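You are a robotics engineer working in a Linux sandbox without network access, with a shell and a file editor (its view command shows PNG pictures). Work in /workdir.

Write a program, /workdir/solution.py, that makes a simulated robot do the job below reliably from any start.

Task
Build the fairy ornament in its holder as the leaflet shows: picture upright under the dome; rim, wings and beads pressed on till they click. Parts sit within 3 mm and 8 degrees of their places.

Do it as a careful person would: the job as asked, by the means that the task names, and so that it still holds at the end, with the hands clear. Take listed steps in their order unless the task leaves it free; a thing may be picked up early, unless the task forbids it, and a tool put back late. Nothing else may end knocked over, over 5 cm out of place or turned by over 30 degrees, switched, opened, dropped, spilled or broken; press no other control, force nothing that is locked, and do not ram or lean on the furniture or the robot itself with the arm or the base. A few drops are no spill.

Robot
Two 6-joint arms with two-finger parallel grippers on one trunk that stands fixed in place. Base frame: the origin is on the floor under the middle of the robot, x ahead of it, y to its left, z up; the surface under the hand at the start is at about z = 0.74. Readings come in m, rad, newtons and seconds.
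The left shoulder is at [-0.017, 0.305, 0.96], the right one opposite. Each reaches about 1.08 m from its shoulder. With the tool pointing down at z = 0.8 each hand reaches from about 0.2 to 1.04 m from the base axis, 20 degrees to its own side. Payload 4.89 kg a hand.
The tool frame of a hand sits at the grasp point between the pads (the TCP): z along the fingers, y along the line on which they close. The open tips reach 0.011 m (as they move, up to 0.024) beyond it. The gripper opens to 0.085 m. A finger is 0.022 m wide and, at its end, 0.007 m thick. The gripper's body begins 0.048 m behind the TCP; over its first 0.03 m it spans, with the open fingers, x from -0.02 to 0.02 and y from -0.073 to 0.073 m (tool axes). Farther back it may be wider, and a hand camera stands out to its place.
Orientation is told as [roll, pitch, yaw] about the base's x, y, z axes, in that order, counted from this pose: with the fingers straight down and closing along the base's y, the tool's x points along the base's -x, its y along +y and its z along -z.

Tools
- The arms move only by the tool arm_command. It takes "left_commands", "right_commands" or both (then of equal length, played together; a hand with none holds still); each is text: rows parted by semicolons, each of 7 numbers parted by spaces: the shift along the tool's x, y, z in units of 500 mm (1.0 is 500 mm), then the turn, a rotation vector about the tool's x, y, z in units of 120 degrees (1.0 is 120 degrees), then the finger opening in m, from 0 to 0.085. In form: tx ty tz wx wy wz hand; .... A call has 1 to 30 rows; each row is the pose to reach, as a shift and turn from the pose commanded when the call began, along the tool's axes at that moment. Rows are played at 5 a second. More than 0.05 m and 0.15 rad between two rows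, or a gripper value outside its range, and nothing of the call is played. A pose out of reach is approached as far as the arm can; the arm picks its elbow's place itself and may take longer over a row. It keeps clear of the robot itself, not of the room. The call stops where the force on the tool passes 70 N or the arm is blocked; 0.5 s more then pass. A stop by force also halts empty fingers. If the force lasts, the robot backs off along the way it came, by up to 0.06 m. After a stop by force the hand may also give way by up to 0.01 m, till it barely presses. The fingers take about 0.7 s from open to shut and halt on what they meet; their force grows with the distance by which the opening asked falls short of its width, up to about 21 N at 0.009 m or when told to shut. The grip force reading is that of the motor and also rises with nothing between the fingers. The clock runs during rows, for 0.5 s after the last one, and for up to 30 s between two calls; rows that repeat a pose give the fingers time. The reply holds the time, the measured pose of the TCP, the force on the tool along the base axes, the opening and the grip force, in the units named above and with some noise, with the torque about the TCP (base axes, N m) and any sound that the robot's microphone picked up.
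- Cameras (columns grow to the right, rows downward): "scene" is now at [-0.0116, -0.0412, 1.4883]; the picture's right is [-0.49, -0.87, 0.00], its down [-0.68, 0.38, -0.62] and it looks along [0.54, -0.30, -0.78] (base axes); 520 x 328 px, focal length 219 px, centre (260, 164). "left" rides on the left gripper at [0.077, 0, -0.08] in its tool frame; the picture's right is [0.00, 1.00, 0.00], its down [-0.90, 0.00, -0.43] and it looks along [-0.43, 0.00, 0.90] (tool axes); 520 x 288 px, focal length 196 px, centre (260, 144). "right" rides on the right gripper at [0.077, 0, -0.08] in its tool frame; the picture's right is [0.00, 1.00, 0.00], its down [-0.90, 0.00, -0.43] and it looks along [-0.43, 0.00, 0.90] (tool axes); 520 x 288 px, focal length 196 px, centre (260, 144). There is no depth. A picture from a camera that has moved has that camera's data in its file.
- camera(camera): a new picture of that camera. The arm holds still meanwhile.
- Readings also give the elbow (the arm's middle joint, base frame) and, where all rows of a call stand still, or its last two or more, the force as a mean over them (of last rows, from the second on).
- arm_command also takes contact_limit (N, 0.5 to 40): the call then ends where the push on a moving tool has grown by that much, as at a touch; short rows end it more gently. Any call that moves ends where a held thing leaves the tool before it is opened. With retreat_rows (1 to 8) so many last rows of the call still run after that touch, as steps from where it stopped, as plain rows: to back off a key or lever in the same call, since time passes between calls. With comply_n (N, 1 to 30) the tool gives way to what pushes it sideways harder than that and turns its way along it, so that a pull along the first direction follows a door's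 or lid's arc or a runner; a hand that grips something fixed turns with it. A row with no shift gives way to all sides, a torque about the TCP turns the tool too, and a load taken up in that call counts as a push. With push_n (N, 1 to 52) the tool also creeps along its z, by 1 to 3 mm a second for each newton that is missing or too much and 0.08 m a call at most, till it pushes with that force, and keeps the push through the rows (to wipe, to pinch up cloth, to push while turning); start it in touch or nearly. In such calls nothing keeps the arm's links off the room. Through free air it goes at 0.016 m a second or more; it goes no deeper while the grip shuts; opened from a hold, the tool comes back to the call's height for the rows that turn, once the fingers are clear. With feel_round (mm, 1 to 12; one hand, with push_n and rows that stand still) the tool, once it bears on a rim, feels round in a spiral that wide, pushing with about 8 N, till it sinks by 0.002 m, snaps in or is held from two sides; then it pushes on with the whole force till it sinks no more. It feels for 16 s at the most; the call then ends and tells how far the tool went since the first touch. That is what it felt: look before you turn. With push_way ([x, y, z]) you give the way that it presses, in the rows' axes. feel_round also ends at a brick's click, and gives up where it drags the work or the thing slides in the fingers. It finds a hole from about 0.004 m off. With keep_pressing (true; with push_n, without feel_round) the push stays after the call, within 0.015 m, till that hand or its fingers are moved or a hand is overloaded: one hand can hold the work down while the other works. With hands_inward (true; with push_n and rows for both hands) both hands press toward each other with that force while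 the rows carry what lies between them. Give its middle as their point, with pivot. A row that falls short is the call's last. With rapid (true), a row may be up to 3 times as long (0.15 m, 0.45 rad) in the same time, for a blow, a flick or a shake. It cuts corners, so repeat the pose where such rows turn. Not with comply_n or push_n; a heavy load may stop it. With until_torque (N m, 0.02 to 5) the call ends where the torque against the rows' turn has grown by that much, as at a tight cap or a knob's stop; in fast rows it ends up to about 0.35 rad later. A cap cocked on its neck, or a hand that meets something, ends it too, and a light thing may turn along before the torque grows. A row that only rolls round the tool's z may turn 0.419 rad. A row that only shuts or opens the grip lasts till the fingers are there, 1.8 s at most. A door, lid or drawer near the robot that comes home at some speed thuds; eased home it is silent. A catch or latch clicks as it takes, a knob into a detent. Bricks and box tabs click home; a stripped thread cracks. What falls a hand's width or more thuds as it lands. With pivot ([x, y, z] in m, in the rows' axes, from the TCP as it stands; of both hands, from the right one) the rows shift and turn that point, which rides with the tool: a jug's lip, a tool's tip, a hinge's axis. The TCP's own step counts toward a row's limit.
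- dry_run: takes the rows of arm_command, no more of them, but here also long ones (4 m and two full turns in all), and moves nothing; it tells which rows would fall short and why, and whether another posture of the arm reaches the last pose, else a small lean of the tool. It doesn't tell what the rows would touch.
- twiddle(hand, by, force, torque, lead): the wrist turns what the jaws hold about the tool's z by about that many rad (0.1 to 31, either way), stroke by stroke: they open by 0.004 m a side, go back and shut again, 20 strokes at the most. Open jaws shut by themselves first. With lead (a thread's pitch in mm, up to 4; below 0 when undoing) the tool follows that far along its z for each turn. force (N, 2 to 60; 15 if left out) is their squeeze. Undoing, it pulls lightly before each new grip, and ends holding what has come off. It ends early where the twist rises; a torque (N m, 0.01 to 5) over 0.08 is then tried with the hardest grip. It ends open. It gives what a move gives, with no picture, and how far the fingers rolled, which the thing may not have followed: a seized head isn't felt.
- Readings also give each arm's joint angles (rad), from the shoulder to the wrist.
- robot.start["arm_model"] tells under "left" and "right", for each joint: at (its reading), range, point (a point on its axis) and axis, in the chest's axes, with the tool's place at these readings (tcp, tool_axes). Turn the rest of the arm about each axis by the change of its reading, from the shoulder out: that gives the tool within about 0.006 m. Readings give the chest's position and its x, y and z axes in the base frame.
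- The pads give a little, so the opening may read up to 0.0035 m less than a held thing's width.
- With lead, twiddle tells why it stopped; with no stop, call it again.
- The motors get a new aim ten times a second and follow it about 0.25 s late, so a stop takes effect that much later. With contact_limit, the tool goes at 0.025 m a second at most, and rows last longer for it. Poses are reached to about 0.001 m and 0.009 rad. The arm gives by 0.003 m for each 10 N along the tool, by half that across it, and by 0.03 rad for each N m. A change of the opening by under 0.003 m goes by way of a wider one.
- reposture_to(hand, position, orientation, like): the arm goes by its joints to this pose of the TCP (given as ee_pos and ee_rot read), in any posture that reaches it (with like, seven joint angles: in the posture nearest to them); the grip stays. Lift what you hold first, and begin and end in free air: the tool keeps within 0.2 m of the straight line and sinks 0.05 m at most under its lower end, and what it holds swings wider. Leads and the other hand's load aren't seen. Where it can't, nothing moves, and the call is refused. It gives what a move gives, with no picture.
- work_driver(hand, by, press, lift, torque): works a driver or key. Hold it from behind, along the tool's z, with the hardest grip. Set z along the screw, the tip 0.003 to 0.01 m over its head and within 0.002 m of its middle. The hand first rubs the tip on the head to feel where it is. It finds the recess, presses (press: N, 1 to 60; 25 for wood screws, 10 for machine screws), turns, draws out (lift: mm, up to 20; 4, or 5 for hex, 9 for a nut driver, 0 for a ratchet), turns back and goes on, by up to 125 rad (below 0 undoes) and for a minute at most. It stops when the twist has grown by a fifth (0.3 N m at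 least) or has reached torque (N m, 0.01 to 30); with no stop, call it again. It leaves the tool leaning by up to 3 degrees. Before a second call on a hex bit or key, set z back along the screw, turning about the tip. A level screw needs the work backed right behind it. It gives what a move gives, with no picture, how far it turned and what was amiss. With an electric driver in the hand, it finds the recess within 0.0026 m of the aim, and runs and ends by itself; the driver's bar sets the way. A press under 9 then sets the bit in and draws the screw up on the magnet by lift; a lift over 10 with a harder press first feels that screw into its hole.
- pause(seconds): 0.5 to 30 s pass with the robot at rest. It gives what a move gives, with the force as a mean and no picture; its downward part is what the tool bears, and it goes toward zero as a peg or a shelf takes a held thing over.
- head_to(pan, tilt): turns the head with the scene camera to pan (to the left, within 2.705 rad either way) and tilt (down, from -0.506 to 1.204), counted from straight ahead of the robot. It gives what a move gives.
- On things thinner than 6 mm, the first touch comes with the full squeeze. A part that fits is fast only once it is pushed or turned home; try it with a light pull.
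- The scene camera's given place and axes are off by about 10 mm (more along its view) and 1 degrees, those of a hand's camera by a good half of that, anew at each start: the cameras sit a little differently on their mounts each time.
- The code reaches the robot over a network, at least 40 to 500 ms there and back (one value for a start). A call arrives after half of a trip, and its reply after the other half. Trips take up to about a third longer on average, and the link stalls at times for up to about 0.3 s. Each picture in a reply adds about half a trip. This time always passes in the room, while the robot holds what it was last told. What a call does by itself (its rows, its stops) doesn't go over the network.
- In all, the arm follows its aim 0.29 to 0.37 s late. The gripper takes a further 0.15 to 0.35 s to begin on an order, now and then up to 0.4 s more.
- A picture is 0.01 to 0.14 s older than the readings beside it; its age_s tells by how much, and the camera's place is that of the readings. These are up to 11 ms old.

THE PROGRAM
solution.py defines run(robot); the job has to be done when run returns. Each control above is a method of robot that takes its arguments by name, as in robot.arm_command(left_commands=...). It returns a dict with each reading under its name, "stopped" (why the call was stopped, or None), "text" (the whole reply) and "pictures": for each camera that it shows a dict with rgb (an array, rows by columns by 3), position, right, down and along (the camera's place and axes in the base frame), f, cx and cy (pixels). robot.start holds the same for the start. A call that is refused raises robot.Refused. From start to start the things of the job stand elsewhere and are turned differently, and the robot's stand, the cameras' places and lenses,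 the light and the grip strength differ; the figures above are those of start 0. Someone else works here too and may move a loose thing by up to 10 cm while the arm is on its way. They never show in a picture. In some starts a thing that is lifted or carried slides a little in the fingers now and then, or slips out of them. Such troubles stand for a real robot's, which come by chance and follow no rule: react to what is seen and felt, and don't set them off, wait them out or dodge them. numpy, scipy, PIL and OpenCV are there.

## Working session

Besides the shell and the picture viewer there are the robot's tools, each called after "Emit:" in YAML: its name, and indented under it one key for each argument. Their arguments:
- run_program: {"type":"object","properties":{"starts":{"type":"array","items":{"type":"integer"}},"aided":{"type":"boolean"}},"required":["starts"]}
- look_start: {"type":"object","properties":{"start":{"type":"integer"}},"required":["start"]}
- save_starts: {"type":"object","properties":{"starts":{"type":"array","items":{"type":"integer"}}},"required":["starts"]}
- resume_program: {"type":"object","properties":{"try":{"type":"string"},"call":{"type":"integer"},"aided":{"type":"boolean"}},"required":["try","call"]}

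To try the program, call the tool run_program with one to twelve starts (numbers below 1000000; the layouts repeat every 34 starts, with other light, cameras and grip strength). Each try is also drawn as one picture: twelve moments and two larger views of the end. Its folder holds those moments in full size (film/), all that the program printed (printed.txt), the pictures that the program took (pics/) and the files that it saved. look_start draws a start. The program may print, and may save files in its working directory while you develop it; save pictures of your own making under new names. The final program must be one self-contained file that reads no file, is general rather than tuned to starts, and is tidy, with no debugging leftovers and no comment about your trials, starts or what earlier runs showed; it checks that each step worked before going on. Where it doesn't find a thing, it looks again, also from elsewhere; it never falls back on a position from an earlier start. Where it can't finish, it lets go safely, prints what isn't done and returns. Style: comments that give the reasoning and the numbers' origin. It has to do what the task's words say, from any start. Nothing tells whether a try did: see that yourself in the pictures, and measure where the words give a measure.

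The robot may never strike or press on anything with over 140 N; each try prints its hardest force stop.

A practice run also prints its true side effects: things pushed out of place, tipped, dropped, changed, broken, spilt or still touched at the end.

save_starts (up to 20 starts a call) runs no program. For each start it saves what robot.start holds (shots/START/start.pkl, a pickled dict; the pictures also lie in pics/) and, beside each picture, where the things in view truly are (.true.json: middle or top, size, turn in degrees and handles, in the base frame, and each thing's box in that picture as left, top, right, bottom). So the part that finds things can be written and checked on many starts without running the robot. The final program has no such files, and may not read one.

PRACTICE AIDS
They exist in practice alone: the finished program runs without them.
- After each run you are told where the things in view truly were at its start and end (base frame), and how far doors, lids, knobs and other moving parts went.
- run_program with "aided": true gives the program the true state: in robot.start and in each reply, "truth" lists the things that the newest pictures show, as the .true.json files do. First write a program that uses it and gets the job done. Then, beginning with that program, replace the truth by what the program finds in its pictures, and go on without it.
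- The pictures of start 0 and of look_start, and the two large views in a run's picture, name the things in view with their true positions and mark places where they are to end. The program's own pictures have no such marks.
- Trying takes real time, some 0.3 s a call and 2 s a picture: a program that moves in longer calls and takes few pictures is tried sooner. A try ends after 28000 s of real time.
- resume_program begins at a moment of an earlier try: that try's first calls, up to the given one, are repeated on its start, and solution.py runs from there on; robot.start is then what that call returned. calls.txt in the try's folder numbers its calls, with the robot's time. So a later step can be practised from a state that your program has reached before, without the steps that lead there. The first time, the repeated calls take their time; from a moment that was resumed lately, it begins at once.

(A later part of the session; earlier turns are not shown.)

```bash
cd /workdir && cat src/e_job.py
```

```text
# ---------------------------------------------------------------------------------- the job

# Heights of the grasp point over the table, for the survey and for travel.  A held part then
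# passes 56 mm over the table, which clears the ornament (39 mm) and is no great fall.  Within a
# wing's length of the next kit, the hand goes 20 mm higher.
SURVEY_HEIGHT, TRAVEL_HEIGHT = 0.14, 0.085
WING_LENGTH, EXTRA_HEIGHT = 0.06, 0.02
TRAVEL_LEAN = 35 * DEG
# The hand waits this far over a grip or a seat for its last look.
HOVER = 0.035
TOUCH = 4           # N; the parts click home with less
# The share of its outline that has to show for a part to be believed, and to be beyond doubt.
LEAST_SUPPORT, FIRM_SUPPORT = 0.5, 0.75
ATTEMPTS = 16


class Job:
    def __init__(self, robot):
        self.robot = robot
        self.hand = Hand(robot, 'right')
        self.camera = Camera()
        self.offsets = []
        self.bench = None
        self.survey_views = []
        self.to_do = leaflet_steps()
        self.lying = {}         # where each loose part was last seen, by its name
        self.disturbed = set()  # the names of parts that may no longer be upright
        self.load = None        # the part in the fingers, and its pose in the hand's axes

    # ---- moving and looking

    def picture(self):
        picture = self.robot.camera(camera='right')['pictures']['right']
        view = View(picture, self.hand.width, self.camera)
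        self.offsets.append(view.place - self.hand.pose[:3])
        self.camera.bias = np.median(self.offsets, 0)
        return view

    def boxes(self, opening):
        """The hand, together with a box round what it holds."""
        if self.load is None:
            return hand_boxes(opening)
        points = np.vstack(self.load[0].solids_at(self.load[1]))
        return np.vstack([hand_boxes(self.hand.width), [[points.min(0), points.max(0)]]])

    def go(self, *goals, **options):
        if not self.hand.move(*goals, **options):
            self.check_load()
            raise Trouble('the arm was stopped on its way')

    def check_load(self):
        if self.load is not None and self.hand.width < self.load[0].half.min():
            part, self.load = self.load[0], None
            self.lying[part.name] = pose(*self.hand.pose[:2], self.bench.table)
            raise Trouble('the %s slipped out of the fingers' % part.name)

    def travel(self, goal, opening=None):
        """Up, across and down; near the leaflet the hand first draws back to have room to turn."""
        height = self.bench.table + TRAVEL_HEIGHT
        if max(self.bench.into_next_kit(p) for p in (self.hand.aim, goal)) > -WING_LENGTH:
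            height += EXTRA_HEIGHT
        up, over = (raised(p, max(0, height - p[2])) for p in (self.hand.aim, goal))
        boxes = self.boxes(max(self.hand.width, opening or 0))
        ways = [[up, eased(up, TRAVEL_LEAN) - pose(back), eased(over, TRAVEL_LEAN) - pose(further), over]
                for back, further in itertools.product((0, 0.05, 0.1), repeat=2)]
        gaps = []
        for way in ways:
            gaps.append(min([self.bench.gaps(p, boxes)[1] for p in rows_through(way, 0.02)], default=1))
            if gaps[-1] > 0.01:
                break
        self.go(*ways[np.argmax(gaps)], goal, opening=opening, hold=2)
        self.check_load()

    def drawn_in(self, p):
        """A pose for the open hand, as much nearer the robot as reach and leaflet demand."""
        toward = SHOULDER[:2] - p[:2]
        for _ in range(80):
            if min(self.bench.gaps(p, hand_boxes(FULLY_OPEN))) > 0.012:
                break
            p = p + pose(*(0.005 * toward / np.linalg.norm(toward)))
        return p

    def look_from(self, p):
        self.travel(self.drawn_in(p), FULLY_OPEN)
        return self.picture()

    def look_at(self, part, place, earlier=()):
        """A picture of a part: steep, clear of the fingers, and well apart from earlier ones."""
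        points = np.vstack(part.solids_at(place) + [at_height(place[:2] + ellipse(0.03), place[2])])
        bearing = np.arctan2(*(place[:2] - SHOULDER[:2])[::-1])
        options = []
        for yaw, lean in itertools.product(np.arange(-150, 151, 30) * DEG, (0, 20 * DEG)):
            # The camera looks ahead, so it stands 37 mm short of the place.
            p = pose(0, 0, self.bench.table + TRAVEL_HEIGHT + 0.05 * lean, yaw, lean * heading(bearing - np.pi / 2))
            p[:2] = place[:2] - 0.037 * heading(yaw) - (axes(p) @ CAMERA_AT)[:2]
            p = self.drawn_in(p)
            sight = self.survey_views[0].moved(p)
            hidden = 1 - sight.read(sight.clear, sight.project(points)[None]).mean()
            slant = distance(sight.eye, place) / (sight.eye[2] - place[2])
            alike = sum(max(0, 1 - distance(sight.eye, view.eye) / 0.07) for view in earlier)
            options.append((8 * hidden + 3 * slant + 3 * alike + 2 * lean + abs(yaw) / 8
                            + 9 * (arm_strain(p)[1] > 0.95), p))
        return self.look_from(min(options, key=lambda option: option[0])[1])

    # ---- getting to know the bench

    def park_left_arm(self):
        """It isn't needed, so it waits high up on its own side, out of the right arm's way."""
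        left = Hand(self.robot, 'left')
        left.move(pose(*left.aim[:2], 1.09), pose(0.42, 0.48, 1.09))

    def find_holder(self):
        """Looks over the right arm's part of the table from 0.3 m up till the holder shows."""
        for x, y in ((0.58, -0.35), (0.68, -0.2), (0.68, -0.55), (0.45, -0.1)):
            self.go(pose(x, y, STATED_TABLE + 0.3), opening=FULLY_OPEN, hold=2)
            view = self.picture()
            score, holder = match_holder(view, (x + 0.12, y), 0.35, 3 * MM, np.arange(-90, 90, 10) * DEG)
            if score > 0.4:
                self.bench = Bench(holder)
                self.bench.note_leaflet([view])
                return [view]
        raise Trouble("the holder isn't to be seen")

    def measure_holder(self, views):
        """Pictures from all round tell the camera's true mount from the holder's true pose."""
        holder = self.bench.holder
        close = []
        # The hand's yaw and lean (degrees), how far it stands past the holder and how high (m).
        for yaw, lean, past, height in ((0, 0, 0.03, 0.1), (0, -20, 0, 0.075), (90, 25, 0.05, 0.055),
                                        (90, -20, 0, 0.075), (0, 0, 0.03, 0.06),
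                                        (-90, 25, 0.05, 0.055), (-90, -20, 0, 0.075)):
            close.append(self.look_from(pose(*(holder[:2] + past * heading(yaw * DEG)), holder[2] + height,
                                             yaw * DEG, lean * DEG * heading((yaw + 90) * DEG))))
            if len(close) == 1:
                holder = match_holder(close[0], holder, 0.14, MM, holder[3] + np.arange(-10, 11, 2) * DEG)[1]
        holder, miss = calibrate(close, holder)
        if miss > 0.35:
            # The back looks nearly the same from its other end, but fits half as well.
            holder, miss = min((calibrate(close, holder + pose(yaw=turn)) for turn in (np.pi, 0)),
                               key=lambda fit: fit[1])
            holder, miss = calibrate(close, holder)
        self.bench = Bench(holder)
        self.bench.note_leaflet(views + close)
        self.survey()
        # The survey's pictures from far to the side pin down the holder's yaw.
        holder, miss = calibrate(close + [v for v in self.survey_views
                                          if abs(v.eye[0] - holder[0]) < 0.2], holder)
        if miss > 0.6:
            raise Trouble("the holder doesn't match its model")
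        self.bench = Bench(holder)
        self.bench.note_leaflet(self.survey_views)

    def survey(self, shift=(0, 0)):
        """Nine pictures that cover the table round the holder."""
        middle, z = self.bench.holder[:2] + shift, self.bench.table + SURVEY_HEIGHT
        self.survey_views = [self.look_from(pose(*(middle + (x, y)), z))
                             for row, x in enumerate((0.115, -0.05, -0.22))
                             for y in (-0.3, -0.03, 0.24)[::(-1) ** row]]

    def note_parts(self):
        for part in self.to_do:
            # The beads are all alike, so each gets one that isn't spoken for.
            taken = [self.lying[other.name] for other in self.to_do
                     if type(other) is type(part) and other.name in self.lying]
            for found in self.bench.search(part, self.survey_views, self.bench.chart, 5):
                if all(distance(found, p) > 0.015 for p in taken):
                    self.lying[part.name] = found
                    break

    # ---- finding a part

    def forms(self, part):
        return [part, *part.toppled()] if part.name in self.disturbed else [part]

    def guesses(self, part):
        """Where to look for a part: where it was last seen, then what new surveys suggest."""
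        if part.name in self.lying:
            yield self.lying[part.name]
        self.disturbed.add(part.name)
        for shift in ((0, 0), (-0.07, -0.1), (-0.03, 0.1)):
            self.survey(shift)
            tried = []
            for form in self.forms(part):
                for guess in self.bench.search(form, self.survey_views, self.bench.chart, 4):
                    if len(tried) < 8 and all(distance(guess, p) > 0.04 for p in tried):
                        tried.append(guess)
                        yield guess

    def believable(self, p, support):
        """Things of the next kit look much like the parts, but they stand taller."""
        if self.bench.into_next_kit(p) < 0:
            return support > LEAST_SUPPORT
        return support > FIRM_SUPPORT and p[2] < self.bench.table + 8 * MM

    def sight(self, part, view, guess):
        """The likeliest forms and poses of a part in a picture, the best first."""
        found = []
        for form in self.forms(part):
            # Someone may have moved it by 10 cm.
            roughs = self.bench.search(form, [view], Chart(guess, 0.13, 1.5 * MM), 3)[:12]
            if isinstance(part, Dome) and part.name in self.disturbed:
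                roughs.append(self.bench.seat(part))    # its tint doesn't show over the picture
            for rough in roughs:
                p, support = form.fit([view], rough, form.give * (1, 1, 0.4, 1, 1, 1))
                if self.believable(p, support):
                    found.append((support - 2 * distance(p, guess), form, p))
        found.sort(key=lambda f: -f[0])
        return [(form, p) for merit, form, p in found
                if merit > found[0][0] - 0.3 and distance(p, found[0][2]) < 0.045][:8]

    def find(self, part):
        """The form in which a part lies, close pictures of it and its pose; None if it is nowhere."""
        for guess in self.guesses(part):
            for _ in range(3):
                views = [self.look_at(part, guess)]
                rivals = self.sight(part, views[0], guess)
                if not rivals:
                    break
                earlier, guess = guess, rivals[0][1]
                if distance(earlier, guess) > 0.03:
                    continue
                # One picture leaves the height open, and a ring's lean looks like a turn in it.
                views.append(self.look_at(part, guess, views))
                fits = [(form, *self.resting(form, views, p)) for form, p in rivals]
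                form, p, support = max(fits, key=lambda f: f[2] + f[0].backing(views, f[1]))
                if self.believable(p, support) and self.still_at(form, views[-1], p):
                    return form, views, p
        return None

    def resting(self, part, views, start):
        """A part's pose from two or more pictures, and the share of its outline that shows."""
        found, support = part.fit(views, start, part.give)
        # Most likely it lies flat at a known height: on the table, the rest, the block or its seat.
        table, seat = self.bench.table, self.bench.seat(part)
        for z, within in ((table, 5 * MM), (seat[2], 5 * MM * (distance(found, seat) < 4 * MM)),
                          (table + LOW_THING, 1.5 * MM)):
            if abs(found[2] - z) < within:
                flat = part.fit(views, pose(*found[:2], z, found[3]),
                                np.array([0.003, 0.003, 1e-5, 0.1, 1e-4, 1e-4]), reaches=(2.5, 1.5))
                if tilt(found) < 6 * DEG or flat[1] > support - 0.05:
                    return flat
        return found, support

    def still_at(self, part, view, p):
        """Whether the newest picture, taken alone, shows a part at a pose; if so, that is noted."""
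        seen, support = part.fit([view], p, np.array([0.002, 0.002, 1e-5, 0.02, 1e-4, 1e-4]),
                                 reaches=(4, 2.5, 1.5))
        if support < LEAST_SUPPORT - 0.1 or distance(seen, p) > 2.5 * MM:
            return False
        self.lying[part.name] = p
        return True

    # ---- handling a part

    def free_spots(self, views=()):
        return self.bench.free_spots([*self.survey_views, *views], self.lying.values())

    def pick(self, part, views, lying, may_finish):
        """Takes the part up; returns the plan that the grip belongs to."""
        hovering = None
        for _ in range(4):
            self.bench.note_clutter(self.survey_views + views, part, lying)
            plan = self.bench.plan(part, lying, lambda: self.free_spots(views), may_finish)
            if hovering is not None and np.linalg.norm((plan.pick - hovering)[3:]) < 35 * DEG:
                break
            hovering = plan.pick
            self.travel(raised(plan.pick, HOVER), plan.width + 2 * GRIP_SPREAD)
            views.append(self.picture())
            lying, _ = self.resting(part, views, lying)
            if not self.still_at(part, views[-1], lying):
                raise Trouble("the %s isn't where it was a moment ago" % part.name)
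        above = raised(plan.pick, part.height + 4 * MM)
        self.go(raised(plan.pick, HOVER), opening=plan.width + 2 * GRIP_SPREAD)
        if self.hand.move(above, step=4 * MM, hold=1, contact_limit=TOUCH):
            self.hand.settle(above, 0.7 * MM)
            way = plan.pick - above
            if self.hand.move(self.hand.aim + way, step=2 * MM, hold=1, contact_limit=TOUCH):
                self.hand.settle(plan.pick, 1.2 * MM)
            else:
                self.hand.move(raised(self.hand.aim, 0.5 * MM))
        if self.hand.pose[2] > plan.pick[2] + 2.5 * MM:
            self.bench.blocked.append(plan.pick)
            raise Trouble('the fingers met something beside the %s' % part.name)
        self.hand.grip(0)
        # The pads give, so the opening reads up to 3.5 mm less than the part's width.
        if not 2 * part.half.min() - 4 * MM < self.hand.width < plan.width + 1.3 * MM:
            self.hand.grip(plan.width + 2 * GRIP_SPREAD)
            raise Trouble("the fingers didn't close on the %s" % part.name)
        held = chain(inverse(self.hand.pose), chain(plan.pick, plan.held))
        held[1] = plan.held[1]      # the fingers have drawn it to their middle
        self.load = part, held
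        self.go(raised(self.hand.aim, HOVER), step=0.012)
        return plan

    def hand_for(self, goal):
        """The hand's pose that brings its load to a pose."""
        return unwound(chain(goal, inverse(self.load[1])))

    def inspect_load(self):
        """Measures how the part sits in the fingers now, since it may have slid."""
        part, held = self.load
        view = self.picture()
        # As a rule it has kept its height and is level, which makes the rest of the fit sharp.
        steady, support = part.fit([view], held, np.array([0.003, 0.0005, 1e-4, 0.1, 0.003, 0.003]), view.hand)
        slid, better = part.fit([view], held, np.array([0.005, 0.0005, 0.005, 0.3, 0.02, part.tilts]),
                                view.hand, (12, 8, 5, 3, 1.5))
        if better > support + 0.1 and (np.linalg.norm((slid - held)[:3]) > 1.5 * MM or tilt(slid - held) > 4 * DEG):
            steady, support = slid, better
        elif distance(steady, held) < 1.5 * MM:
            # Then it has not moved at all, and both measurements are as good as each other.
            steady = (steady + held) / 2
        if support > LEAST_SUPPORT:
            self.load = part, steady
        return support > LEAST_SUPPORT

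    def lower(self, goal):
        """Lowers the load onto a pose till it touches; tells how far above that it has stopped."""
        put = self.hand_for(goal)
        room = self.load[0].entry + 2 * MM
        above = raised(put, room)
        self.go(raised(put, max(room, self.hand.aim[2] - put[2])))
        if self.hand.move(above, step=4 * MM, hold=1, contact_limit=TOUCH):
            self.hand.settle(above)
            self.hand.move(raised(self.hand.aim, -room - 4 * MM), step=MM, hold=1, contact_limit=TOUCH)
        self.check_load()
        return self.hand.pose[2] - put[2]

    def let_go(self):
        self.hand.grip(self.hand.width + 2 * RELEASE_SPREAD + MM)
        self.load = None
        self.hand.move(raised(self.hand.aim, HOVER), step=0.008, hold=2)

    def lay_down(self, goal):
        part = self.load[0]
        self.travel(raised(self.hand_for(goal), HOVER))
        if not part.righting:
            self.inspect_load()
        if abs(self.lower(goal)) > 6 * MM:
            raise Trouble("the %s didn't come down on the bare table" % part.name)
        self.lying[part.name] = pose(*goal[:2], self.bench.table, goal[3])
        self.let_go()

    def press_on(self):
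        """Brings the load to its seat, and lets go once it is home."""
        part = self.load[0]
        seat = self.bench.seat(part)
        for _ in range(3):
            self.travel(raised(self.hand_for(seat), HOVER))
            # A bead hardly shows against the steel, but it finds its peg by feel.
            if not self.inspect_load() and not isinstance(part, Bead):
                break
            put = self.hand_for(seat)
            if tilt(put) > 12 * DEG or min(self.bench.gaps(put, hand_boxes(self.hand.width))) < -2 * MM:
                break
            self.hand.clicked = False
            high = self.lower(seat)
            if high > part.entry + 3 * MM:
                continue
            if not self.hand.clicked and (part.click or high > 1.5 * MM):
                self.hand.move(self.hand.aim, hold=2, push_n=8, feel_round=3,
                               push_way=list(-(axes(self.hand.aim) @ TOOL)[2]))
                self.check_load()
                high = self.hand.pose[2] - put[2]
            if self.hand.clicked if part.click else high < 1.5 * MM:
                self.let_go()
                return
        raise Trouble("the %s didn't go home" % part.name)

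    def shows_on_seat(self, part, view):
        """Whether a picture shows the part within the task's 3 mm and 8 degrees of its seat."""
        seat = self.bench.seat(part)
        found, support = part.fit([view], seat, np.array([0.003, 0.003, 1e-4, 0.04, 0.003, 0.003]))
        if isinstance(part, Oval):
            # Its outline is the same upside down, but its colours are not.
            rough = part.search([view], Chart(seat, 0.04, MM), seat[2], 1)
            if not any(distance(p, seat) < 0.008 and abs(wrap(p[3] - seat[3])) < 45 * DEG for _, p in rough):
                return False
        return (support > LEAST_SUPPORT - 0.15 and distance(found, seat) < 2.5 * MM
                and abs(found[3] - seat[3]) < 7 * DEG)

    def check_seated(self, part):
        seat = self.lying[part.name] = self.bench.seat(part)
        if not (self.shows_on_seat(part, self.picture())
                or self.shows_on_seat(part, self.look_at(part, seat))):
            raise Trouble("the %s doesn't sit right" % part.name)

    def recover(self):
        """After a trouble, lays a held part on the table, or at least on what is under it."""
        for spot in self.free_spots() if self.load else ():
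            try:
                self.lay_down(pose(*spot, self.bench.table, self.load[1][3]))
            except Trouble as trouble:
                print(trouble)
            if self.load is None:
                return
        if self.load:
            self.hand.move(raised(self.hand.aim, -TRAVEL_HEIGHT), step=2 * MM, contact_limit=TOUCH)
            self.lying[self.load[0].name] = pose(*self.hand.aim[:2], self.bench.table)
            self.let_go()

    def handle(self, part, to_seat):
        """Takes a part to its seat, or only out of the way; tries anew after a trouble."""
        for _ in range(ATTEMPTS):
            try:
                found = self.find(part)
                if found is None:
                    break
                plan = self.pick(*found, to_seat)
                if plan.final:
                    self.press_on()
                    self.check_seated(part)
                    return
                self.lay_down(plan.goal)
                if not to_seat:
                    return
            except Trouble as trouble:
                print(trouble)
                self.disturbed.add(part.name)
                self.recover()
        raise Trouble('giving up on the %s' % part.name)

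    def build(self):
        self.park_left_arm()
        self.measure_holder(self.find_holder())
        self.note_parts()
        while self.to_do:
            part = self.to_do[0]
            # The wings stand out over the table, so what lies there is moved away first.
            for other in self.to_do[1:]:
                if other.name in self.lying and self.bench.overhangs(part, other, self.lying[other.name]):
                    self.handle(other, to_seat=False)
            self.handle(part, to_seat=True)
            solids = part.solids_at(self.bench.seat(part))
            self.bench.add(solids)
            self.bench.steel += solids if part.like_steel else []
            self.lying.pop(self.to_do.pop(0).name)
            print('the %s is in place' % part.name)

    def withdraw(self):
        aim = self.hand.aim
        self.hand.move(pose(*aim[:2], max(aim[2], STATED_TABLE + 0.2), aim[3]))


def run(robot):
    job = Job(robot)
    for step in (job.build, job.recover, job.withdraw):
        try:
            step()
        except (Trouble, robot.Refused) as trouble:
            print(trouble)
    if job.to_do:
        print('not done: ' + ', '.join(part.name for part in job.to_do))
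```

```bash
cd /workdir && cat src/a_base.py
```

```text
"""Builds the fairy ornament in its holder, with the right arm and its hand camera.

The holder is found first and doubles as a calibration target for the camera.  Then each part
is taken in the leaflet's order: found, fitted with a model of its outline, gripped, checked in
the fingers, lowered by touch onto its place and checked there.

Lengths are in m and angles in rad.  A pose is [x, y, z, yaw, lean x, lean y]: a turn about the
vertical followed by a lean (a level rotation vector).  The hand's own axes are x ahead, y along
the line on which the fingers close and z up the wrist, so that yaw 0 is the rest posture.
"""
import collections
import copy
import itertools

import cv2
import numpy as np
from scipy import ndimage
from scipy.optimize import least_squares
from scipy.spatial import ConvexHull, distance_matrix
from scipy.spatial.transform import Rotation

MM = 0.001
DEG = np.pi / 180
UP = np.array([0.0, 0.0, 1.0, 0.0, 0.0, 0.0])


class Trouble(Exception):
    """A step did not work out; the message says how."""


# ---------------------------------------------------------------------------------- poses

def pose(x=0.0, y=0.0, z=0.0, yaw=0.0, lean=(0.0, 0.0)):
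    return np.array([x, y, z, yaw, *lean], float)


def wrap(angle, period=2 * np.pi):
    return (angle + period / 2) % period - period / 2


def rotation(vector):
    return cv2.Rodrigues(np.array(vector, float))[0]


def axes(p):
    return rotation([p[4], p[5], 0]) @ rotation([0, 0, p[3]])


def pose_from(place, turn, yaw_near):
    """The pose of a place and a rotation matrix; the yaw counts whole turns as yaw_near does."""
    lean = np.array([-turn[1, 2], turn[0, 2], 0.0])
    size = np.linalg.norm(lean)
    if size > 1e-9:
        lean *= np.arctan2(size, turn[2, 2]) / size
    level = rotation(-lean) @ turn
    return pose(*place, yaw_near + wrap(np.arctan2(level[1, 0], level[0, 0]) - yaw_near), lean[:2])


def to_world(p, points):
    return points @ axes(p).T + p[:3]


def to_local(p, points):
    return (points - p[:3]) @ axes(p)


def chain(a, b):
    """Pose b, given in the axes of pose a."""
    return pose_from(to_world(a, b[:3]), axes(a) @ axes(b), a[3] + b[3])


def inverse(p):
    return pose_from(to_local(p, np.zeros(3)), axes(p).T, -p[3])


def tilt(p):
    return np.hypot(p[4], p[5])


def distance(a, b):
    return np.linalg.norm(a[:2] - b[:2])


def heading(angle):
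    return np.stack([np.cos(angle), np.sin(angle)], -1)


def raised(p, height):
    return p + height * UP


def eased(p, most):
    """The same pose, leaning by no more than so much."""
    return pose(*p[:4], p[4:] * most / max(tilt(p), most))


def at_height(flat, z):
    return np.column_stack([flat, np.broadcast_to(z, len(flat))])


# ------------------------------------------------------------------------ the arm and hand

# The tool frame of the robot's calls is the hand's frame turned upside down about y.
TOOL = np.diag([-1.0, 1.0, -1.0])
# From robot.start["arm_model"]: the right arm's first joint, the wrist's three offsets, the
# stretched length of upper arm and forearm (0.817) less a reserve, and the last joint's range
# (3.05) less a reserve.
SHOULDER = np.array([0.06, -0.42, 0.96])
WRIST_SIDE, WRIST_OUT, WRIST_UP = 0.127, 0.100, 0.242
ARM_LENGTH = 0.80
ROLL_RANGE = 2.9
WRIST_RADIUS = 0.065    # of a ball that holds one of the wrist's joints
FULLY_OPEN = 0.085
# The gripper's body as the robot's description gives it, then its wider back (felt against the
# table) and a generous box for the camera.
PALM = np.array([[-0.02, -0.045, 0.048], [0.02, 0.045, 0.078]])
HOUSING = np.array([[[-0.045, -0.06, 0.07], [0.053, 0.06, 0.2]],
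                    [[-0.102, -0.045, 0.062], [-0.045, 0.045, 0.12]]])


def fingertip(opening):
    """How far the tips reach below the grasp point.

    The fingers swing on links 57 mm long, which gives the stated 11 mm when open and 24 mm
    when nearly shut.
    """
    return np.sqrt(0.0571 ** 2 - (opening / 2 - 0.0049) ** 2) - 0.0325


def finger_boxes(opening, spread=0.0):
    """Both fingers as boxes (low corner, high corner) in the hand's axes, with room to spread.

    Pad, the backing behind it and two stretches of the linkage, as half width, span outward
    from the pad's face and span upward from the tip (mm; from the hand camera's pictures).
    """
    boxes = []
    for half, out, up in ((11, (0, 7), (0, 38)), (8, (7, 14), (8, 40)),
                          (14, (0, 32), (39, 60)), (19, (0, 48), (54, 80))):
        for side in (1, -1):
            y = sorted(side * (opening / 2 + np.array(out) * MM + (0, spread)))
            z = [u * MM - fingertip(opening) for u in up]
            boxes.append([[-half * MM, y[0], z[0]], [half * MM, y[1], z[1]]])
    return np.array(boxes)


def hand_boxes(opening, spread=0.0):
    return np.vstack([finger_boxes(opening, spread), [PALM], HOUSING])


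def lowest_point(p, boxes):
    turn = axes(p)[2]
    return p[2] + np.minimum(boxes[:, 0] * turn, boxes[:, 1] * turn).sum(1).min()


def corners_of(box):
    return np.array(list(itertools.product(*np.transpose(box))))


def wrist_for(p):
    """The middles of the wrist's three joints for a pose of the hand, and the last one's angle."""
    turn = axes(p)
    wrist = p[:3] + WRIST_UP * turn[:, 2]
    x, y, _ = wrist - SHOULDER
    swing = np.arctan2(y, x) - np.arcsin(min(1, WRIST_SIDE / np.hypot(x, y)))
    side = np.array([-np.sin(swing), np.cos(swing), 0])
    out = np.cross(side, turn[:, 2])
    out /= np.linalg.norm(out)
    joints = np.cumsum([wrist, -WRIST_OUT * out, -WRIST_SIDE * side], axis=0)
    roll = np.arctan2(out @ turn[:, 1], out @ turn[:, 0])
    return joints, swing - p[3] + wrap(roll - swing + p[3])


def arm_strain(p):
    """The shares of its length and of its last joint's range that the arm needs for a pose."""
    joints, roll = wrist_for(p)
    return np.linalg.norm(joints[-1] - SHOULDER) / ARM_LENGTH, abs(roll) / ROLL_RANGE


def in_reach(p):
    return max(arm_strain(p)) <= 1


def unwound(p):
    """The same pose, with the count of whole turns that suits the last joint best."""
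    turns = [pose(*p[:3], wrap(p[3]) + k * 2 * np.pi, p[4:]) for k in (-1, 0, 1)]
    return min(turns, key=lambda q: arm_strain(q)[1])


def rows_through(poses, step):
    """Poses along straight lines, close enough for the rows of a call (0.05 m and 0.15 rad)."""
    path = []
    for start, goal in zip(poses, poses[1:]):
        way = goal - start
        rows = max(np.linalg.norm(way[:3]) / step, (abs(way[3]) + tilt(way)) / 0.14)
        path += list(np.linspace(start, goal, int(np.ceil(rows)) + 1)[1:])
    return path


class Hand:
    """One arm.  It keeps the commanded pose (aim), since every call counts from that."""

    def __init__(self, robot, side):
        self.robot, self.side = robot, side
        self.reply = robot.start
        self.aim = pose()
        self.aim = self.pose
        self.opening = min(self.width, FULLY_OPEN)
        self.clicked = False

    @property
    def pose(self):
        turn = Rotation.from_euler('xyz', self.reply[self.side + '_ee_rot']).as_matrix()
        return pose_from(self.reply[self.side + '_ee_pos'], turn, self.aim[3])

    @property
    def width(self):
        return self.reply[self.side + '_gripper_width']

    def move(self, *goals, opening=None, step=0.04, hold=0, **options):
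        """Goes through the goals on straight lines; tells whether it got to the last one."""
        if opening is not None:
            self.opening = min(opening, FULLY_OPEN)
        path = rows_through([self.aim, *goals], step) or [self.aim]
        path += [path[-1]] * hold
        # 22 rows turn by less than half a turn, so their rotation vectors are unambiguous.
        return all(self.play(path[k:k + 22], options) for k in range(0, len(path), 22))

    def play(self, path, options):
        tool = axes(self.aim) @ TOOL
        rows = []
        for p in path:
            shift = (p[:3] - self.aim[:3]) @ tool / 0.5
            turn = Rotation.from_matrix(tool.T @ axes(p) @ TOOL).as_rotvec() / (120 * DEG)
            rows.append(' '.join('%.6f' % v for v in (*shift, *turn, self.opening)))
        self.reply = self.robot.arm_command(**{self.side + '_commands': '; '.join(rows)}, **options)
        self.clicked |= 'snap' in self.reply['text']
        arrived = (not self.reply['stopped'] and 'out of reach' not in self.reply['text']
                   and np.linalg.norm(self.pose[:3] - path[-1][:3]) < 0.02)
        if arrived:
            self.aim = path[-1]
        else:
            self.aim = min(path, key=lambda p: np.linalg.norm(p[:3] - self.pose[:3])
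                           + 0.1 * abs(wrap(p[3] - self.pose[3])))
        if not arrived or 'push_n' in options:
            self.aim = self.pose
        return arrived

    def grip(self, opening):
        self.move(self.aim, opening=opening, hold=2)

    def settle(self, goal, within=0.4 * MM):
        """Takes out the 1 to 2 mm that joint friction leaves after a move."""
        for _ in range(4):
            miss = goal - self.pose
            if np.linalg.norm(miss[:2]) < within and abs(miss[2]) < 2 * within:
                break
            miss[3:] = 0
            self.move(self.aim + miss, hold=1)


# ------------------------------------------------------------------------------ the camera

# The hand camera as the robot's description gives it, in the hand's axes: its place, and its
# right, down and viewing directions as columns.
CAMERA_AT = np.array([-0.077, 0.0, 0.08])
CAMERA_AXES = rotation([0, -25.5 * DEG, 0]) @ np.array([[0.0, 1, 0], [1, 0, 0], [0, 0, -1]])


class Camera:
    """What is learnt about the hand camera during a run."""

    def __init__(self):
        self.mount = np.zeros(6)    # shift and turn from the stated mount
        self.bias = np.zeros(3)     # the pictures' places less the arm's readings
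        self.white = None           # the bare table's colour


class View:
    """One picture of the hand camera, in units of the bare table's colour."""

    def __init__(self, picture, opening, camera):
        self.camera, self.opening = camera, opening
        rgb = picture['rgb'].astype(np.float32)
        if camera.white is None:
            camera.white = np.median(rgb[:len(rgb) // 2].reshape(-1, 3), axis=0)
        self.image = rgb / camera.white
        self.turn = np.array([picture[k] for k in ('right', 'down', 'along')]).T @ CAMERA_AXES.T
        self.place = np.array(picture['position']) - self.turn @ CAMERA_AT
        self.focal = picture['f']
        self.centre = np.array([picture['cx'], picture['cy']]) - 0.5
        self.clear = self.beside_fingers()

    @property
    def hand(self):
        return pose_from(self.place - self.camera.bias, self.turn, 0)

    @property
    def eye(self):
        return self.place - self.camera.bias + self.turn @ (CAMERA_AT + self.camera.mount[:3])

    @property
    def axes(self):
        return self.turn @ CAMERA_AXES @ rotation(self.camera.mount[3:])

    def moved(self, hand):
        """The same camera and fingers with the hand at another pose, to plan a picture with."""
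        other = copy.copy(self)
        other.place, other.turn = hand[:3] + self.camera.bias, axes(hand)
        return other

    def project(self, points):
        seen = (points - self.eye) @ self.axes
        return seen[..., :2] / np.maximum(seen[..., 2:], 0.005) * self.focal + self.centre

    def cover(self, solids, margin=0):
        """The pixels that convex solids (given by their corners) cover."""
        mask = np.zeros(self.image.shape[:2], np.uint8)
        for corners in solids:
            outline = cv2.convexHull(np.round(self.project(corners) * 8).astype(np.int32))
            cv2.fillConvexPoly(mask, outline, 1, shift=3)
        return cv2.dilate(mask, np.ones((2 * margin + 1,) * 2, np.uint8)) > 0

    def beside_fingers(self):
        hand = self.hand
        return ~self.cover([to_world(hand, corners_of(box))
                            for box in [*finger_boxes(self.opening), PALM]], margin=2)

    def read(self, layer, pixels, outside=0.0):
        """A picture-sized layer's values at an array (rows by columns) of pixels."""
        return cv2.remap(layer.astype(np.float32, copy=False), pixels.astype(np.float32), None,
                         cv2.INTER_LINEAR, borderValue=(outside,) * 3)

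    def from_above(self, layer, chart, z):
        """A layer redrawn on a chart for things at height z, and where it can be trusted."""
        pixels = self.project(chart.points(z))
        return self.read(layer, pixels), self.read(self.clear, pixels) > 0.99


class Chart:
    """A level grid: rows run along x and columns along y."""

    def __init__(self, middle, half, cell):
        self.cell = cell
        count = np.round(np.broadcast_to(half, 2) / cell).astype(int)
        self.corner = np.asarray(middle[:2]) - count * cell
        self.shape = tuple(2 * count + 1)

    def place(self, index):
        return self.corner + np.asarray(index) * self.cell

    def points(self, z):
        flat = self.place(np.moveaxis(np.indices(self.shape), 0, -1))
        return np.dstack([flat, np.full(self.shape, z)])

    def fill(self, outlines, yaw=0.0):
        """The cells that level polygons cover, when turned by yaw."""
        mask = np.zeros(self.shape, np.uint8)
        for outline in outlines:
            turned = to_world(pose(yaw=yaw), at_height(outline[:, :2], 0))[:, :2]
            corners = (turned - self.corner)[:, ::-1] / self.cell
            cv2.fillPoly(mask, [np.round(corners * 16).astype(np.int32)], 1, shift=4)
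        return mask.astype(np.float32)

    def around(self, cells, near, far):
        """The cells between two distances from the given ones."""
        distance = cv2.distanceTransform((cells == 0).astype(np.uint8), cv2.DIST_L2, 5) * self.cell
        return ((distance > near) & (distance <= far)).astype(np.float32)


def ramp(value, low, high):
    return np.clip((value - low) / (high - low), 0, 1)


def hue_and_strength(colour):
    """Hue in degrees (0 is red-pink, 90 yellow) and chroma as a share of the brightness."""
    r, g, b = np.moveaxis(colour, -1, 0)
    across, along = r - g, ((r + g) / 2 - b) * 1.155
    return np.arctan2(along, across) / DEG, 3 * np.hypot(across, along) / (r + g + b + 0.05)


def tint(hue, spread, weakest):
    """A test for a colour: 1 within the spread of its hue, fading to 0 at twice that."""
    def likeness(colour):
        h, strength = hue_and_strength(colour)
        return (ramp(abs(wrap(h - hue, 360)), 2 * spread, spread)
                * ramp(strength, 0.6 * weakest, weakest)).astype(np.float32)
    return likeness


def strongest(response, steps):
    """Where along each row a response peaks (between samples), and how high."""
    k = np.clip(response.argmax(1), 1, len(steps) - 2)
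    a, b, c = (response[np.arange(len(k)), k + j] for j in (-1, 0, 1))
    between = np.clip((a - c) / np.minimum(2 * (a - 2 * b + c), -1e-9), -1, 1)
    return steps[k] + between * (steps[1] - steps[0]), b


def across_edge(view, pixels, normals, reach):
    """Colour profiles across an outline, their steps in pixels, and which are in plain view."""
    steps = np.arange(-reach - 2, reach + 2.01, 0.25)
    line = pixels[:, None] + normals[:, None] * steps[:, None]
    middle = line[:, abs(steps) <= 1.5]
    return view.read(view.image, line, 1.0), steps, view.read(view.clear, middle).min(1) > 0.99


def slope(profiles):
    """Change per pixel along the profiles, smoothed over 0.6 pixels against the grain."""
    return 4 * ndimage.gaussian_filter1d(profiles, 2.4, axis=1, order=1, mode='nearest')


def merged(views, test, chart, z, ignoring=()):
    """A test on the pictures, drawn on a chart for things at height z.

    Each picture counts by the square of the pixels that it has per cell, so the near and steep
    ones prevail.  Cells that no picture shows get 0, and so do pixels on the ignored solids.
    """
    total = weight = 0
    for view in views:
        layer, seen = view.from_above(test(view.image) * ~view.cover(ignoring, 4), chart, z)
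        rays = chart.points(z) - view.eye
        share = seen * (rays[..., 2] / np.linalg.norm(rays, axis=-1) ** 3) ** 2
        total, weight = total + share * layer, weight + share
    return (total / (weight + 1e-6)).astype(np.float32)


def matches(layers, chart, stencils, yaws, count=1, allowed=True):
    """Slides turned stencils over layers and lists the best (score, place, yaw), 20 mm apart.

    stencils(yaw) gives for each layer the cells where it should be 1 and those where it should
    be 0.  The score is the difference of the two means, so a perfect match has 1.
    """
    best, best_yaw = np.full(chart.shape, -1.0), np.zeros(chart.shape)
    for yaw in yaws:
        score = np.mean([cv2.filter2D(layer, -1, full / full.sum() - empty / empty.sum(),
                                      borderType=cv2.BORDER_REPLICATE)
                         for layer, (full, empty) in zip(layers, stencils(yaw))], axis=0)
        best_yaw[score > best] = yaw
        best = np.maximum(best, score)
    best, found = np.where(allowed, best, -1.0), []
    for _ in range(count):
        index = np.unravel_index(best.argmax(), best.shape)
        found.append((best[index], chart.place(index), best_yaw[index]))
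        cv2.circle(best, (int(index[1]), int(index[0])), int(0.02 / chart.cell), -1, -1)
    return found
```

```bash
cd /workdir && cat src/b_holder.py src/d_bench.py
```

```text
# ------------------------------------------------------------------------------ the holder

# Measured in close pictures.  The holder's frame has its origin on top of the wooden block,
# under the middle of the ornament's back, with x toward the hanging ring.
BLOCK_HALF = np.array([84.5, 56.3]) * MM
BLOCK_HEIGHT = 18 * MM
BLOCK_ROUNDING = 0.8 * MM
PLATE = 3 * MM
PLATE_OVAL = np.array([33.5, 27.9]) * MM
ARM_HALF = 8.1 * MM
# Each arm of the back, as the middle of its round end and the way it points.
ARMS = [(np.array([x, side * y]) * MM, side * way * DEG)
        for x, y, way in ((18.2, 42.5, 72.7), (-21.2, 40.5, 111.1)) for side in (1, -1)]
TAIL, RING = -69.0 * MM, 66.5 * MM
BEAD_PEGS = np.array([47.4, -47.4, -69.4]) * MM
STATED_TABLE = 0.74
WOOD = tint(63, 12, 0.35)


def ellipse(half, count=48):
    return heading(np.linspace(0, 2 * np.pi, count, endpoint=False)) * half


def rectangle(half):
    return np.array([[1, 1], [-1, 1], [-1, -1], [1, -1]]) * half


def hull(*point_sets):
    return cv2.convexHull(np.vstack(point_sets).astype(np.float32))[:, 0].astype(float)


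def prism(outline, low, high):
    return np.vstack([at_height(outline, low), at_height(outline, high)])


def plate_outlines():
    bars = [(end, end - 0.03 * heading(way)) for end, way in ARMS]
    bars += [((TAIL, 0), (0.0515, 0)), ((RING, 0), (RING, 0))]
    return [ellipse(PLATE_OVAL)] + [hull(ellipse(ARM_HALF) + a, ellipse(ARM_HALF) + b)
                                    for a, b in bars]


def holder_solids():
    """The block, its two bolted tabs, the back, the walls of its bezel and its pegs."""
    solids = [prism(rectangle(BLOCK_HALF), -BLOCK_HEIGHT, 0),
              prism(rectangle((10 * MM, 76 * MM)), -BLOCK_HEIGHT, -10 * MM)]
    solids += [prism(outline, 0, PLATE) for outline in plate_outlines()]
    bezel = ellipse(PLATE_OVAL - 3 * MM, 96)
    solids += [prism(bezel[side * bezel[:, 0] > 16 * MM], 0, PLATE + 10 * MM) for side in (1, -1)]
    pegs = [end for end, _ in ARMS] + [(x, 0) for x in BEAD_PEGS]
    return solids + [prism(ellipse(3 * MM, 8) + peg, 0, PLATE + 7 * MM) for peg in pegs]


def holder_edges():
    """Points on the edges between wood and not wood: places, outward normals, is it the plate."""
    pieces = []
    for end, way in ARMS + [(np.array([TAIL, 0]), np.pi), (np.array([RING, 0]), 0)]:
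        normals = heading(way + np.linspace(-80, 80, 13) * DEG)
        pieces.append((end + ARM_HALF * normals, normals, True))
    flanks = [(end, way, 0, 0.011) for end, way in ARMS]
    flanks += [(np.zeros(2), way, 0.037, 0.049) for way in (0, np.pi)]
    for (end, way, near, far), side in itertools.product(flanks, (1, -1)):
        normal = heading(way + side * np.pi / 2)
        spine = end - np.linspace(near, far, 7)[:, None] * heading(way)
        pieces.append((spine + ARM_HALF * normal, np.tile(normal, (7, 1)), True))
    corners = rectangle(BLOCK_HALF)
    for k in range(4):
        share = np.linspace(0.05, 0.95, 30)[:, None]
        pieces.append((corners[k - 1] * (1 - share) + corners[k] * share,
                       np.tile(heading(k * np.pi / 2), (30, 1)), False))
    return (np.vstack([p[0] for p in pieces]), np.vstack([p[1] for p in pieces]),
            np.concatenate([np.full(len(p[0]), p[2]) for p in pieces]))


def match_holder(view, middle, half, cell, yaws):
    """The best place for a wooden block with the star-shaped back on it: score and pose."""
    z = STATED_TABLE + BLOCK_HEIGHT
    chart, stamp = Chart(middle, half, cell), Chart((0, 0), 0.115, cell)

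    def stencils(yaw):
        block, plate = stamp.fill([rectangle(BLOCK_HALF)], yaw), stamp.fill(plate_outlines(), yaw)
        return [(block - plate, plate + stamp.around(block, 0, 0.008) / 2)]

    score, place, yaw = matches([merged([view], WOOD, chart, z)], chart, stencils, yaws)[0]
    return score, pose(*place, z, yaw)


def calibrate(views, holder):
    """Fits the camera's mount and the holder's pose to the holder's edges in several views.

    Returns the holder's pose and the median miss in pixels.
    """
    camera = views[0].camera
    flat, outward, of_plate = holder_edges()
    points = at_height(flat, np.where(of_plate, PLATE, -BLOCK_ROUNDING))

    def unpack(values):
        camera.mount = values[:6]
        return pose(*values[6:])

    values = np.concatenate([camera.mount, holder[:4]])
    for reach in (9, 6, 4, 2.5, 1.5):
        holder, sightings = unpack(values), []
        for view in views:
            # Only edges that face away are used: the others lie in shadow or mirror the wood.
            away = ((to_local(holder, view.eye)[:2] - flat) * outward).sum(1) < -3 * MM
            pixels = view.project(to_world(holder, points))
            along = at_height(outward @ [[0, 1], [-1, 0]], 0) * 0.1 * MM
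            normals = (view.project(to_world(holder, points + along)) - pixels) @ [[0, 1], [-1, 0]]
            normals /= np.linalg.norm(normals, axis=1, keepdims=True)
            profiles, steps, seen = across_edge(view, pixels, normals, reach)
            # Red less blue is 0 on the table and on steel, whatever the light, and high on wood.
            rise = slope(profiles[..., 0] - profiles[..., 2]) * np.where(of_plate, 1, -1)[:, None]
            offset, strength = strongest(rise * (abs(steps) <= reach), steps)
            keep = seen & away & (strength > 0.06)
            sightings.append((view, points[keep], (pixels + normals * offset[:, None])[keep],
                              normals[keep]))

        def misses(values):
            holder = unpack(values)
            return np.concatenate([((view.project(to_world(holder, used)) - found) * normals).sum(1)
                                   for view, used, found, normals in sightings])

        if sum(len(s[1]) for s in sightings) < 60 * len(views):
            raise Trouble("the holder's edges don't show")
        fit = least_squares(misses, values, loss='cauchy', f_scale=reach / 6, x_scale=MM, max_nfev=20)
        values = fit.x
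    return unpack(values), np.median(abs(fit.fun))


# ------------------------------------------------------------------- obstacles and planning

# The leaflet stands behind the holder and leans back by about 20 degrees; it is taken as steeper.
LEAFLET_WIDTH, LEAFLET_HEIGHT, LEAFLET_LEAN = 0.42, 0.28, 17 * DEG
# Pictures don't tell how high other things are.  The parts and the drying rest are up to 18 mm
# high; things of the neighbouring kit are up to 62 mm, which counts as a lesser risk.
LOW_THING, TALL_THING = 18 * MM, 62 * MM
# The next kit begins this far to the left of the holder.
NEXT_KIT = 0.33
# How far each finger stands off a part before the grip, and after letting go.
GRIP_SPREAD, RELEASE_SPREAD = 4.5 * MM, 3 * MM
# From a grip up to the height at which the hand travels.
LIFT = 0.055

Grip = collections.namedtuple('Grip', 'hand width angle lean shift')
Hold = collections.namedtuple('Hold', 'risk hand grip part')
Plan = collections.namedtuple('Plan', 'pick width held goal final')


def paper(image):
    """About 1 on paper, which is a third brighter and a little redder than the table."""
    return (np.clip(np.log(image.mean(-1) + 0.01) / 0.3, -1, 2)
            + np.clip(greenness(image) / -0.04, -1, 1.5)) / 2


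def cluttered(image):
    """Anything with a colour or with sharp edges; the table has neither and shadows are soft."""
    smooth = cv2.GaussianBlur(image, (0, 0), 1)
    edges = np.hypot(*np.gradient(np.log(smooth.mean(-1) + 0.1)))
    return np.maximum(ramp(hue_and_strength(smooth)[1], 0.2, 0.35), ramp(edges, 0.05, 0.09))


def bare(image):
    return ((1 - np.maximum(cluttered(image), Dome.glass(image)))
            * (abs(np.log(image.mean(-1) + 0.01)) < 0.6))


def clearance(p, boxes, tops):
    """The gap between the hand's boxes and things that reach up to the given points.

    The hand comes from above, so each box counts as going on upward.  Heights are known better
    than outlines, so a gap below a box counts threefold.
    """
    near = tops[abs(tops[:, :2] - p[:2]).max(1) < 0.2 + 0.1 * tilt(p)]
    near = to_local(p, near).astype(np.float32).T
    low, high = boxes.astype(np.float32).transpose(1, 2, 0)[..., None]
    beside = np.maximum(low[:2] - near[:2, None], near[:2, None] - high[:2]).max(0)
    return np.maximum(beside, 3 * (low[2] - near[2])).min(initial=1.0)


def shortage(gap, wanted):
    return np.clip(1 - gap / wanted, 0, 2)


def grips_on(part):
    """The ways to hold a part, with the hand's pose in the part's frame."""
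    grips = []
    leans = {(side * lean, -side * shift) for lean, shift in part.leans for side in (1, -1)}
    for (middle, angle, width), (lean, shift) in itertools.product(part.handles(), sorted(leans)):
        turn = rotation([0, 0, angle]) @ rotation([0, lean * DEG, 0])
        # The tips are 22 mm wide, so their lower corner dips by 11 mm times the lean's sine.
        tips = np.append(middle + shift * MM * heading(angle), part.tips + 11 * MM * abs(np.sin(lean * DEG)))
        hand = pose_from(tips + fingertip(width) * turn[:, 2], turn, angle)
        grips.append(Grip(hand, width, angle, lean, shift))
    return grips


class Bench:
    """What stands on the table, and how the hand gets at a part without touching the rest."""

    def __init__(self, holder):
        self.holder = holder
        self.table = holder[2] - BLOCK_HEIGHT
        self.chart = Chart(holder[:2] + (-0.02, 0), (0.34, 0.5), 2 * MM)
        self.foot = None        # the pose of the leaflet's lower edge
        self.leaflet = self.low_things = self.tall_things = np.zeros((0, 3))
        self.blocked = []       # picks that were stopped on the way down
        self.solids = []
        self.add([to_world(holder, solid) for solid in holder_solids()])
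        self.steel = self.solids[1:]

    def seat(self, part):
        return chain(self.holder, part.place)

    def into_next_kit(self, places):
        return places[..., 1] - self.holder[1] - NEXT_KIT

    def tops(self, chart, heights):
        """A height map as points: all along its steps, and sparsely between them."""
        keep = heights > ndimage.minimum_filter(heights, 3)
        keep[::4, ::4] = True
        keep &= heights > 0
        return at_height(chart.place(np.argwhere(keep)), self.table + heights[keep])

    def add(self, solids):
        """Adds solids to the ornament in its holder."""
        self.solids += solids
        chart = Chart(self.holder, 0.13, MM)
        self.ornament = self.tops(chart, np.max([
            chart.fill([hull(s[:, :2])]) * (s[:, 2].max() - self.table) for s in self.solids], 0))

    def note_leaflet(self, views):
        """Finds the foot of the leaflet, a long straight step from table to paper."""
        chart = Chart(self.holder[:2] + (0.24, 0), (0.16, 0.5), 2 * MM)
        stamp = Chart((0, 0), (0.06, 0.24), chart.cell)

        def stencils(yaw):
            margin = stamp.fill([rectangle((0.006, LEAFLET_WIDTH / 2)) + (0.006, 0)], yaw)
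            sheet = stamp.fill([rectangle((0.02, LEAFLET_WIDTH / 2)) + (0.02, 0)], yaw)
            return [(margin, stamp.around(sheet, 0, 0.012) * stamp.around(margin, 0, 0.012))]

        score, place, yaw = matches([merged(views, paper, chart, self.table)], chart, stencils,
                                    np.arange(-8, 8.1, 1) * DEG)[0]
        if score > 0.25:
            # For safety it is taken as 6 mm nearer and 15 mm wider on each side.
            self.foot = pose(*place, self.table, yaw)
            along = np.arange(-LEAFLET_WIDTH / 2 - 0.015, LEAFLET_WIDTH / 2 + 0.016, 0.005)
            self.leaflet = to_world(self.foot, np.array([
                (h * np.tan(LEAFLET_LEAN) - 6 * MM, y, h)
                for y in along for h in np.arange(0.01, LEAFLET_HEIGHT, 0.015)]))

    def note_clutter(self, views, part, lying):
        """Finds the loose things round a part; all over the bench, if the hand is to lie low."""
        chart = self.chart if part.righting else Chart(lying, 0.13, 2 * MM)
        taken = merged(views, cluttered, chart, self.table + 4 * MM,
                       self.solids + part.solids_at(lying)) > 0.5
        taken = ndimage.binary_opening(ndimage.binary_closing(taken), np.ones((2, 2)))
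        self.tall_things = self.tops(chart, taken * TALL_THING)
        # What shows round a raised part is what it lies on, and that stays below the fingertips.
        low = LOW_THING * (lying[2] < self.table + 3 * MM)
        next_kit = self.into_next_kit(chart.points(0)) > 0.02
        self.low_things = self.tops(chart, taken * np.where(next_kit, TALL_THING, low))

    def search(self, part, views, chart, count):
        """Rough poses of a part, the likeliest first, leaving out what only looks like it."""
        places = chart.points(0)
        allowed = self.into_next_kit(places) < 0.11     # someone may have moved it by 10 cm
        if self.foot is not None:
            behind, along, _ = np.moveaxis(to_local(self.foot, places), -1, 0)
            allowed &= (behind < -4 * MM) | (abs(along) > LEAFLET_WIDTH / 2 + behind)
        on_holder = (abs(to_local(self.holder, places)[..., :2]) < BLOCK_HALF + 0.03).all(-1)
        # Pegs, bolts, the back's ends and the beads that are on already are all round and bright.
        ignoring = self.steel if part.like_steel else ()
        found = part.search(views, chart, self.holder[2] + PLATE, count, on_holder, ignoring)
        for level in part.levels:
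            found += part.search(views, chart, self.table + level, count, allowed, ignoring)
        return [p for _, p in sorted(found, key=lambda f: -f[0])]

    def overhangs(self, part, other, lying):
        """Whether a part, once in its place, would be over another or over the room to grip it."""
        cover = hull(*[s[:, :2] for s in part.solids_at(self.seat(part))]).astype(np.float32)
        needed = np.vstack([s[:, :2] for s in other.solids_at(lying)]
                           + [lying[:2] + ellipse(other.half.max() + 10 * MM, 16)])
        return any(cv2.pointPolygonTest(cover, tuple(point), True) > -6 * MM for point in needed)

    def free_spots(self, views, avoiding):
        """A few places with much bare table round them and the arm at ease, the best first."""
        places = self.chart.points(0)[..., :2]

        def away_from(place):
            return np.linalg.norm(places - place[:2], axis=-1)

        free = merged(views, bare, self.chart, self.table) > 0.6
        for place in avoiding:
            free &= away_from(place) > 0.02
        room = cv2.distanceTransform(np.uint8(free), cv2.DIST_L2, 5) * self.chart.cell
        handy = ((abs(away_from(SHOULDER) - 0.66) < 0.14) & (abs(away_from(self.holder) - 0.27) < 0.1)
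                 & (places[..., 0] < self.holder[0] + 0.08))
        score = np.where(handy, np.minimum(room, 0.1) - 0.05 * away_from(self.holder), -1)
        spots = []
        while not spots or (len(spots) < 4 and score.max() > 0.04):
            spots.append(self.chart.place(np.unravel_index(score.argmax(), score.shape)))
            score[away_from(spots[-1]) < 0.08] = -1
        return spots

    def gaps(self, p, boxes):
        """The hand's gaps to the ornament and to the leaflet; none where it can't get at all."""
        joints = wrist_for(p)[0]
        if min(lowest_point(p, boxes), joints[:, 2].min() - WRIST_RADIUS) < self.table or not in_reach(p):
            return -1.0, -1.0
        wrist = distance_matrix(joints, self.leaflet).min(initial=1.0) - WRIST_RADIUS
        return clearance(p, boxes, self.ornament), min(clearance(p, boxes, self.leaflet), wrist)

    def risk(self, p, boxes, among_clutter):
        """A rating of a hand pose: 0 is at ease, each near miss adds, a collision is infinite."""
        ornament, leaflet = self.gaps(p, boxes)
        if min(ornament, leaflet) < 0.5 * MM or not in_reach(raised(p, LIFT)):
            return np.inf
        risk = 3 * shortage(ornament, 6 * MM) + 4 * shortage(leaflet, 15 * MM) + arm_strain(p)[1] ** 6
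        if among_clutter:
            risk += 4 * shortage(clearance(p, boxes, self.low_things), 4 * MM)
            risk += shortage(clearance(p, boxes, self.tall_things), 6 * MM)
            risk += 5 * sum(np.linalg.norm(p[:3] - q[:3]) < 0.01
                            and abs(wrap(p[3] - q[3], np.pi)) < 25 * DEG for q in self.blocked)
        return risk

    def holds(self, grips, p, spread, among_clutter=True):
        """Those grips that can be had on a part at pose p, each with its risk."""
        found = []
        for grip in grips:
            hand = unwound(chain(p, grip.hand))
            risk = self.risk(hand, hand_boxes(grip.width, spread), among_clutter)
            if risk < np.inf:
                found.append(Hold(risk + abs(grip.lean) / 12 + abs(grip.shift) / 8, hand, grip, p))
        return found

    def tippings(self, part, grips, spots):
        """The ways to let go of a toppled part, turned so that it comes upright."""
        found = []
        for grip, spot, yaw in itertools.product(grips, spots, np.arange(0, 6.28, 20 * DEG)):
            # It comes down till it touches the table, or the hand nearly does.
            goal = chain(pose(*spot, self.table, yaw), pose(lean=(0, part.righting)))
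            under_part = np.vstack(part.solids_at(goal))[:, 2].min()
            under_hand = lowest_point(chain(goal, grip.hand), hand_boxes(grip.width)) - 2 * MM
            fall = max(0, under_part - under_hand)
            holds = self.holds([grip], raised(goal, self.table - under_part + fall), RELEASE_SPREAD)
            found += [hold._replace(risk=hold.risk + (fall / (8 * MM)) ** 2) for hold in holds]
        return found

    def plan(self, part, lying, spots, may_finish):
        """The safest way to take a part to its seat, or else to a free spot for a new grip.

        For a toppled part, tipping it upright takes the place of seating it.  spots is a
        function, since free spots are seldom needed.
        """
        def alike(a, b):
            return a.shift == b.shift and abs(wrap(a.angle - b.angle, part.period)) < DEG

        def direct(picks):
            return [(pick.risk + end.risk + 1.5 * part.hidden_by(end.grip.angle)
                     + (abs(pick.hand[3]) + abs(pick.hand[3] - end.hand[3])) / 12,
                     Plan(pick.hand, pick.grip.width, inverse(end.grip.hand), end.part, not part.righting))
                    for pick in picks for end in ends if alike(pick.grip, end.grip)]

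        def best(options):
            return min(options, key=lambda option: option[0], default=(np.inf, None))

        grips = grips_on(part)
        if part.righting:
            # The more the hand leans against the turn at first, the less it has to at the end.
            most = max(g.lean for g in grips)
            fit = [g for g in grips if abs(g.lean) == most and abs(wrap(g.angle, np.pi)) < DEG]
            ends = self.tippings(part, [g for g in fit if g.hand[5] < DEG], spots())
        else:
            # Parts are pressed on with the hand upright, and oval ones held across their waist.
            fit = [g for g in grips if g.lean == 0 and g.width < 2 * part.half.min() + MM]
            ends = self.holds(fit, self.seat(part), RELEASE_SPREAD, among_clutter=False)
        if not ends:
            raise Trouble('the hand has no room to put the %s down' % part.name)
        risk, straight = best(direct(self.holds(fit, lying, GRIP_SPREAD)) if may_finish else [])
        # Laying it aside is worth the second grip only where that spares a likely touch.
        worth = risk - best(ends).risk - 4 - abs(fit[0].lean) / 10
        if worth < 0:
            return straight
        # Gripped slantwise, an oval may turn in the fingers.
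        picks = [hold._replace(risk=hold.risk + np.sin(2 * hold.grip.angle) ** 2 * np.ptp(part.half) / (3 * MM))
                 for hold in self.holds(grips, lying, GRIP_SPREAD)]
        if not picks:
            raise Trouble('the hand has no room at the %s' % part.name)
        pick = best(picks)
        if worth < pick.risk:
            return straight
        for spot in spots():
            plans = []
            for turn in np.arange(0, 6.28, 30 * DEG):
                aside = pose(*spot, self.table, lying[3] + turn)
                onward = best(direct(self.holds([g for g in fit if g.shift == 0 or g.lean], aside, GRIP_SPREAD)))
                plans += [(put.risk + onward[0] + abs(pick.hand[3] - put.hand[3]) / 6,
                           Plan(pick.hand, pick.grip.width, inverse(pick.grip.hand), aside, False))
                          for put in self.holds([pick.grip], aside, GRIP_SPREAD)]
            if plans:
                return best(plans)[1]
        raise Trouble('there is no place to lay the %s down for a new grip' % part.name)
```

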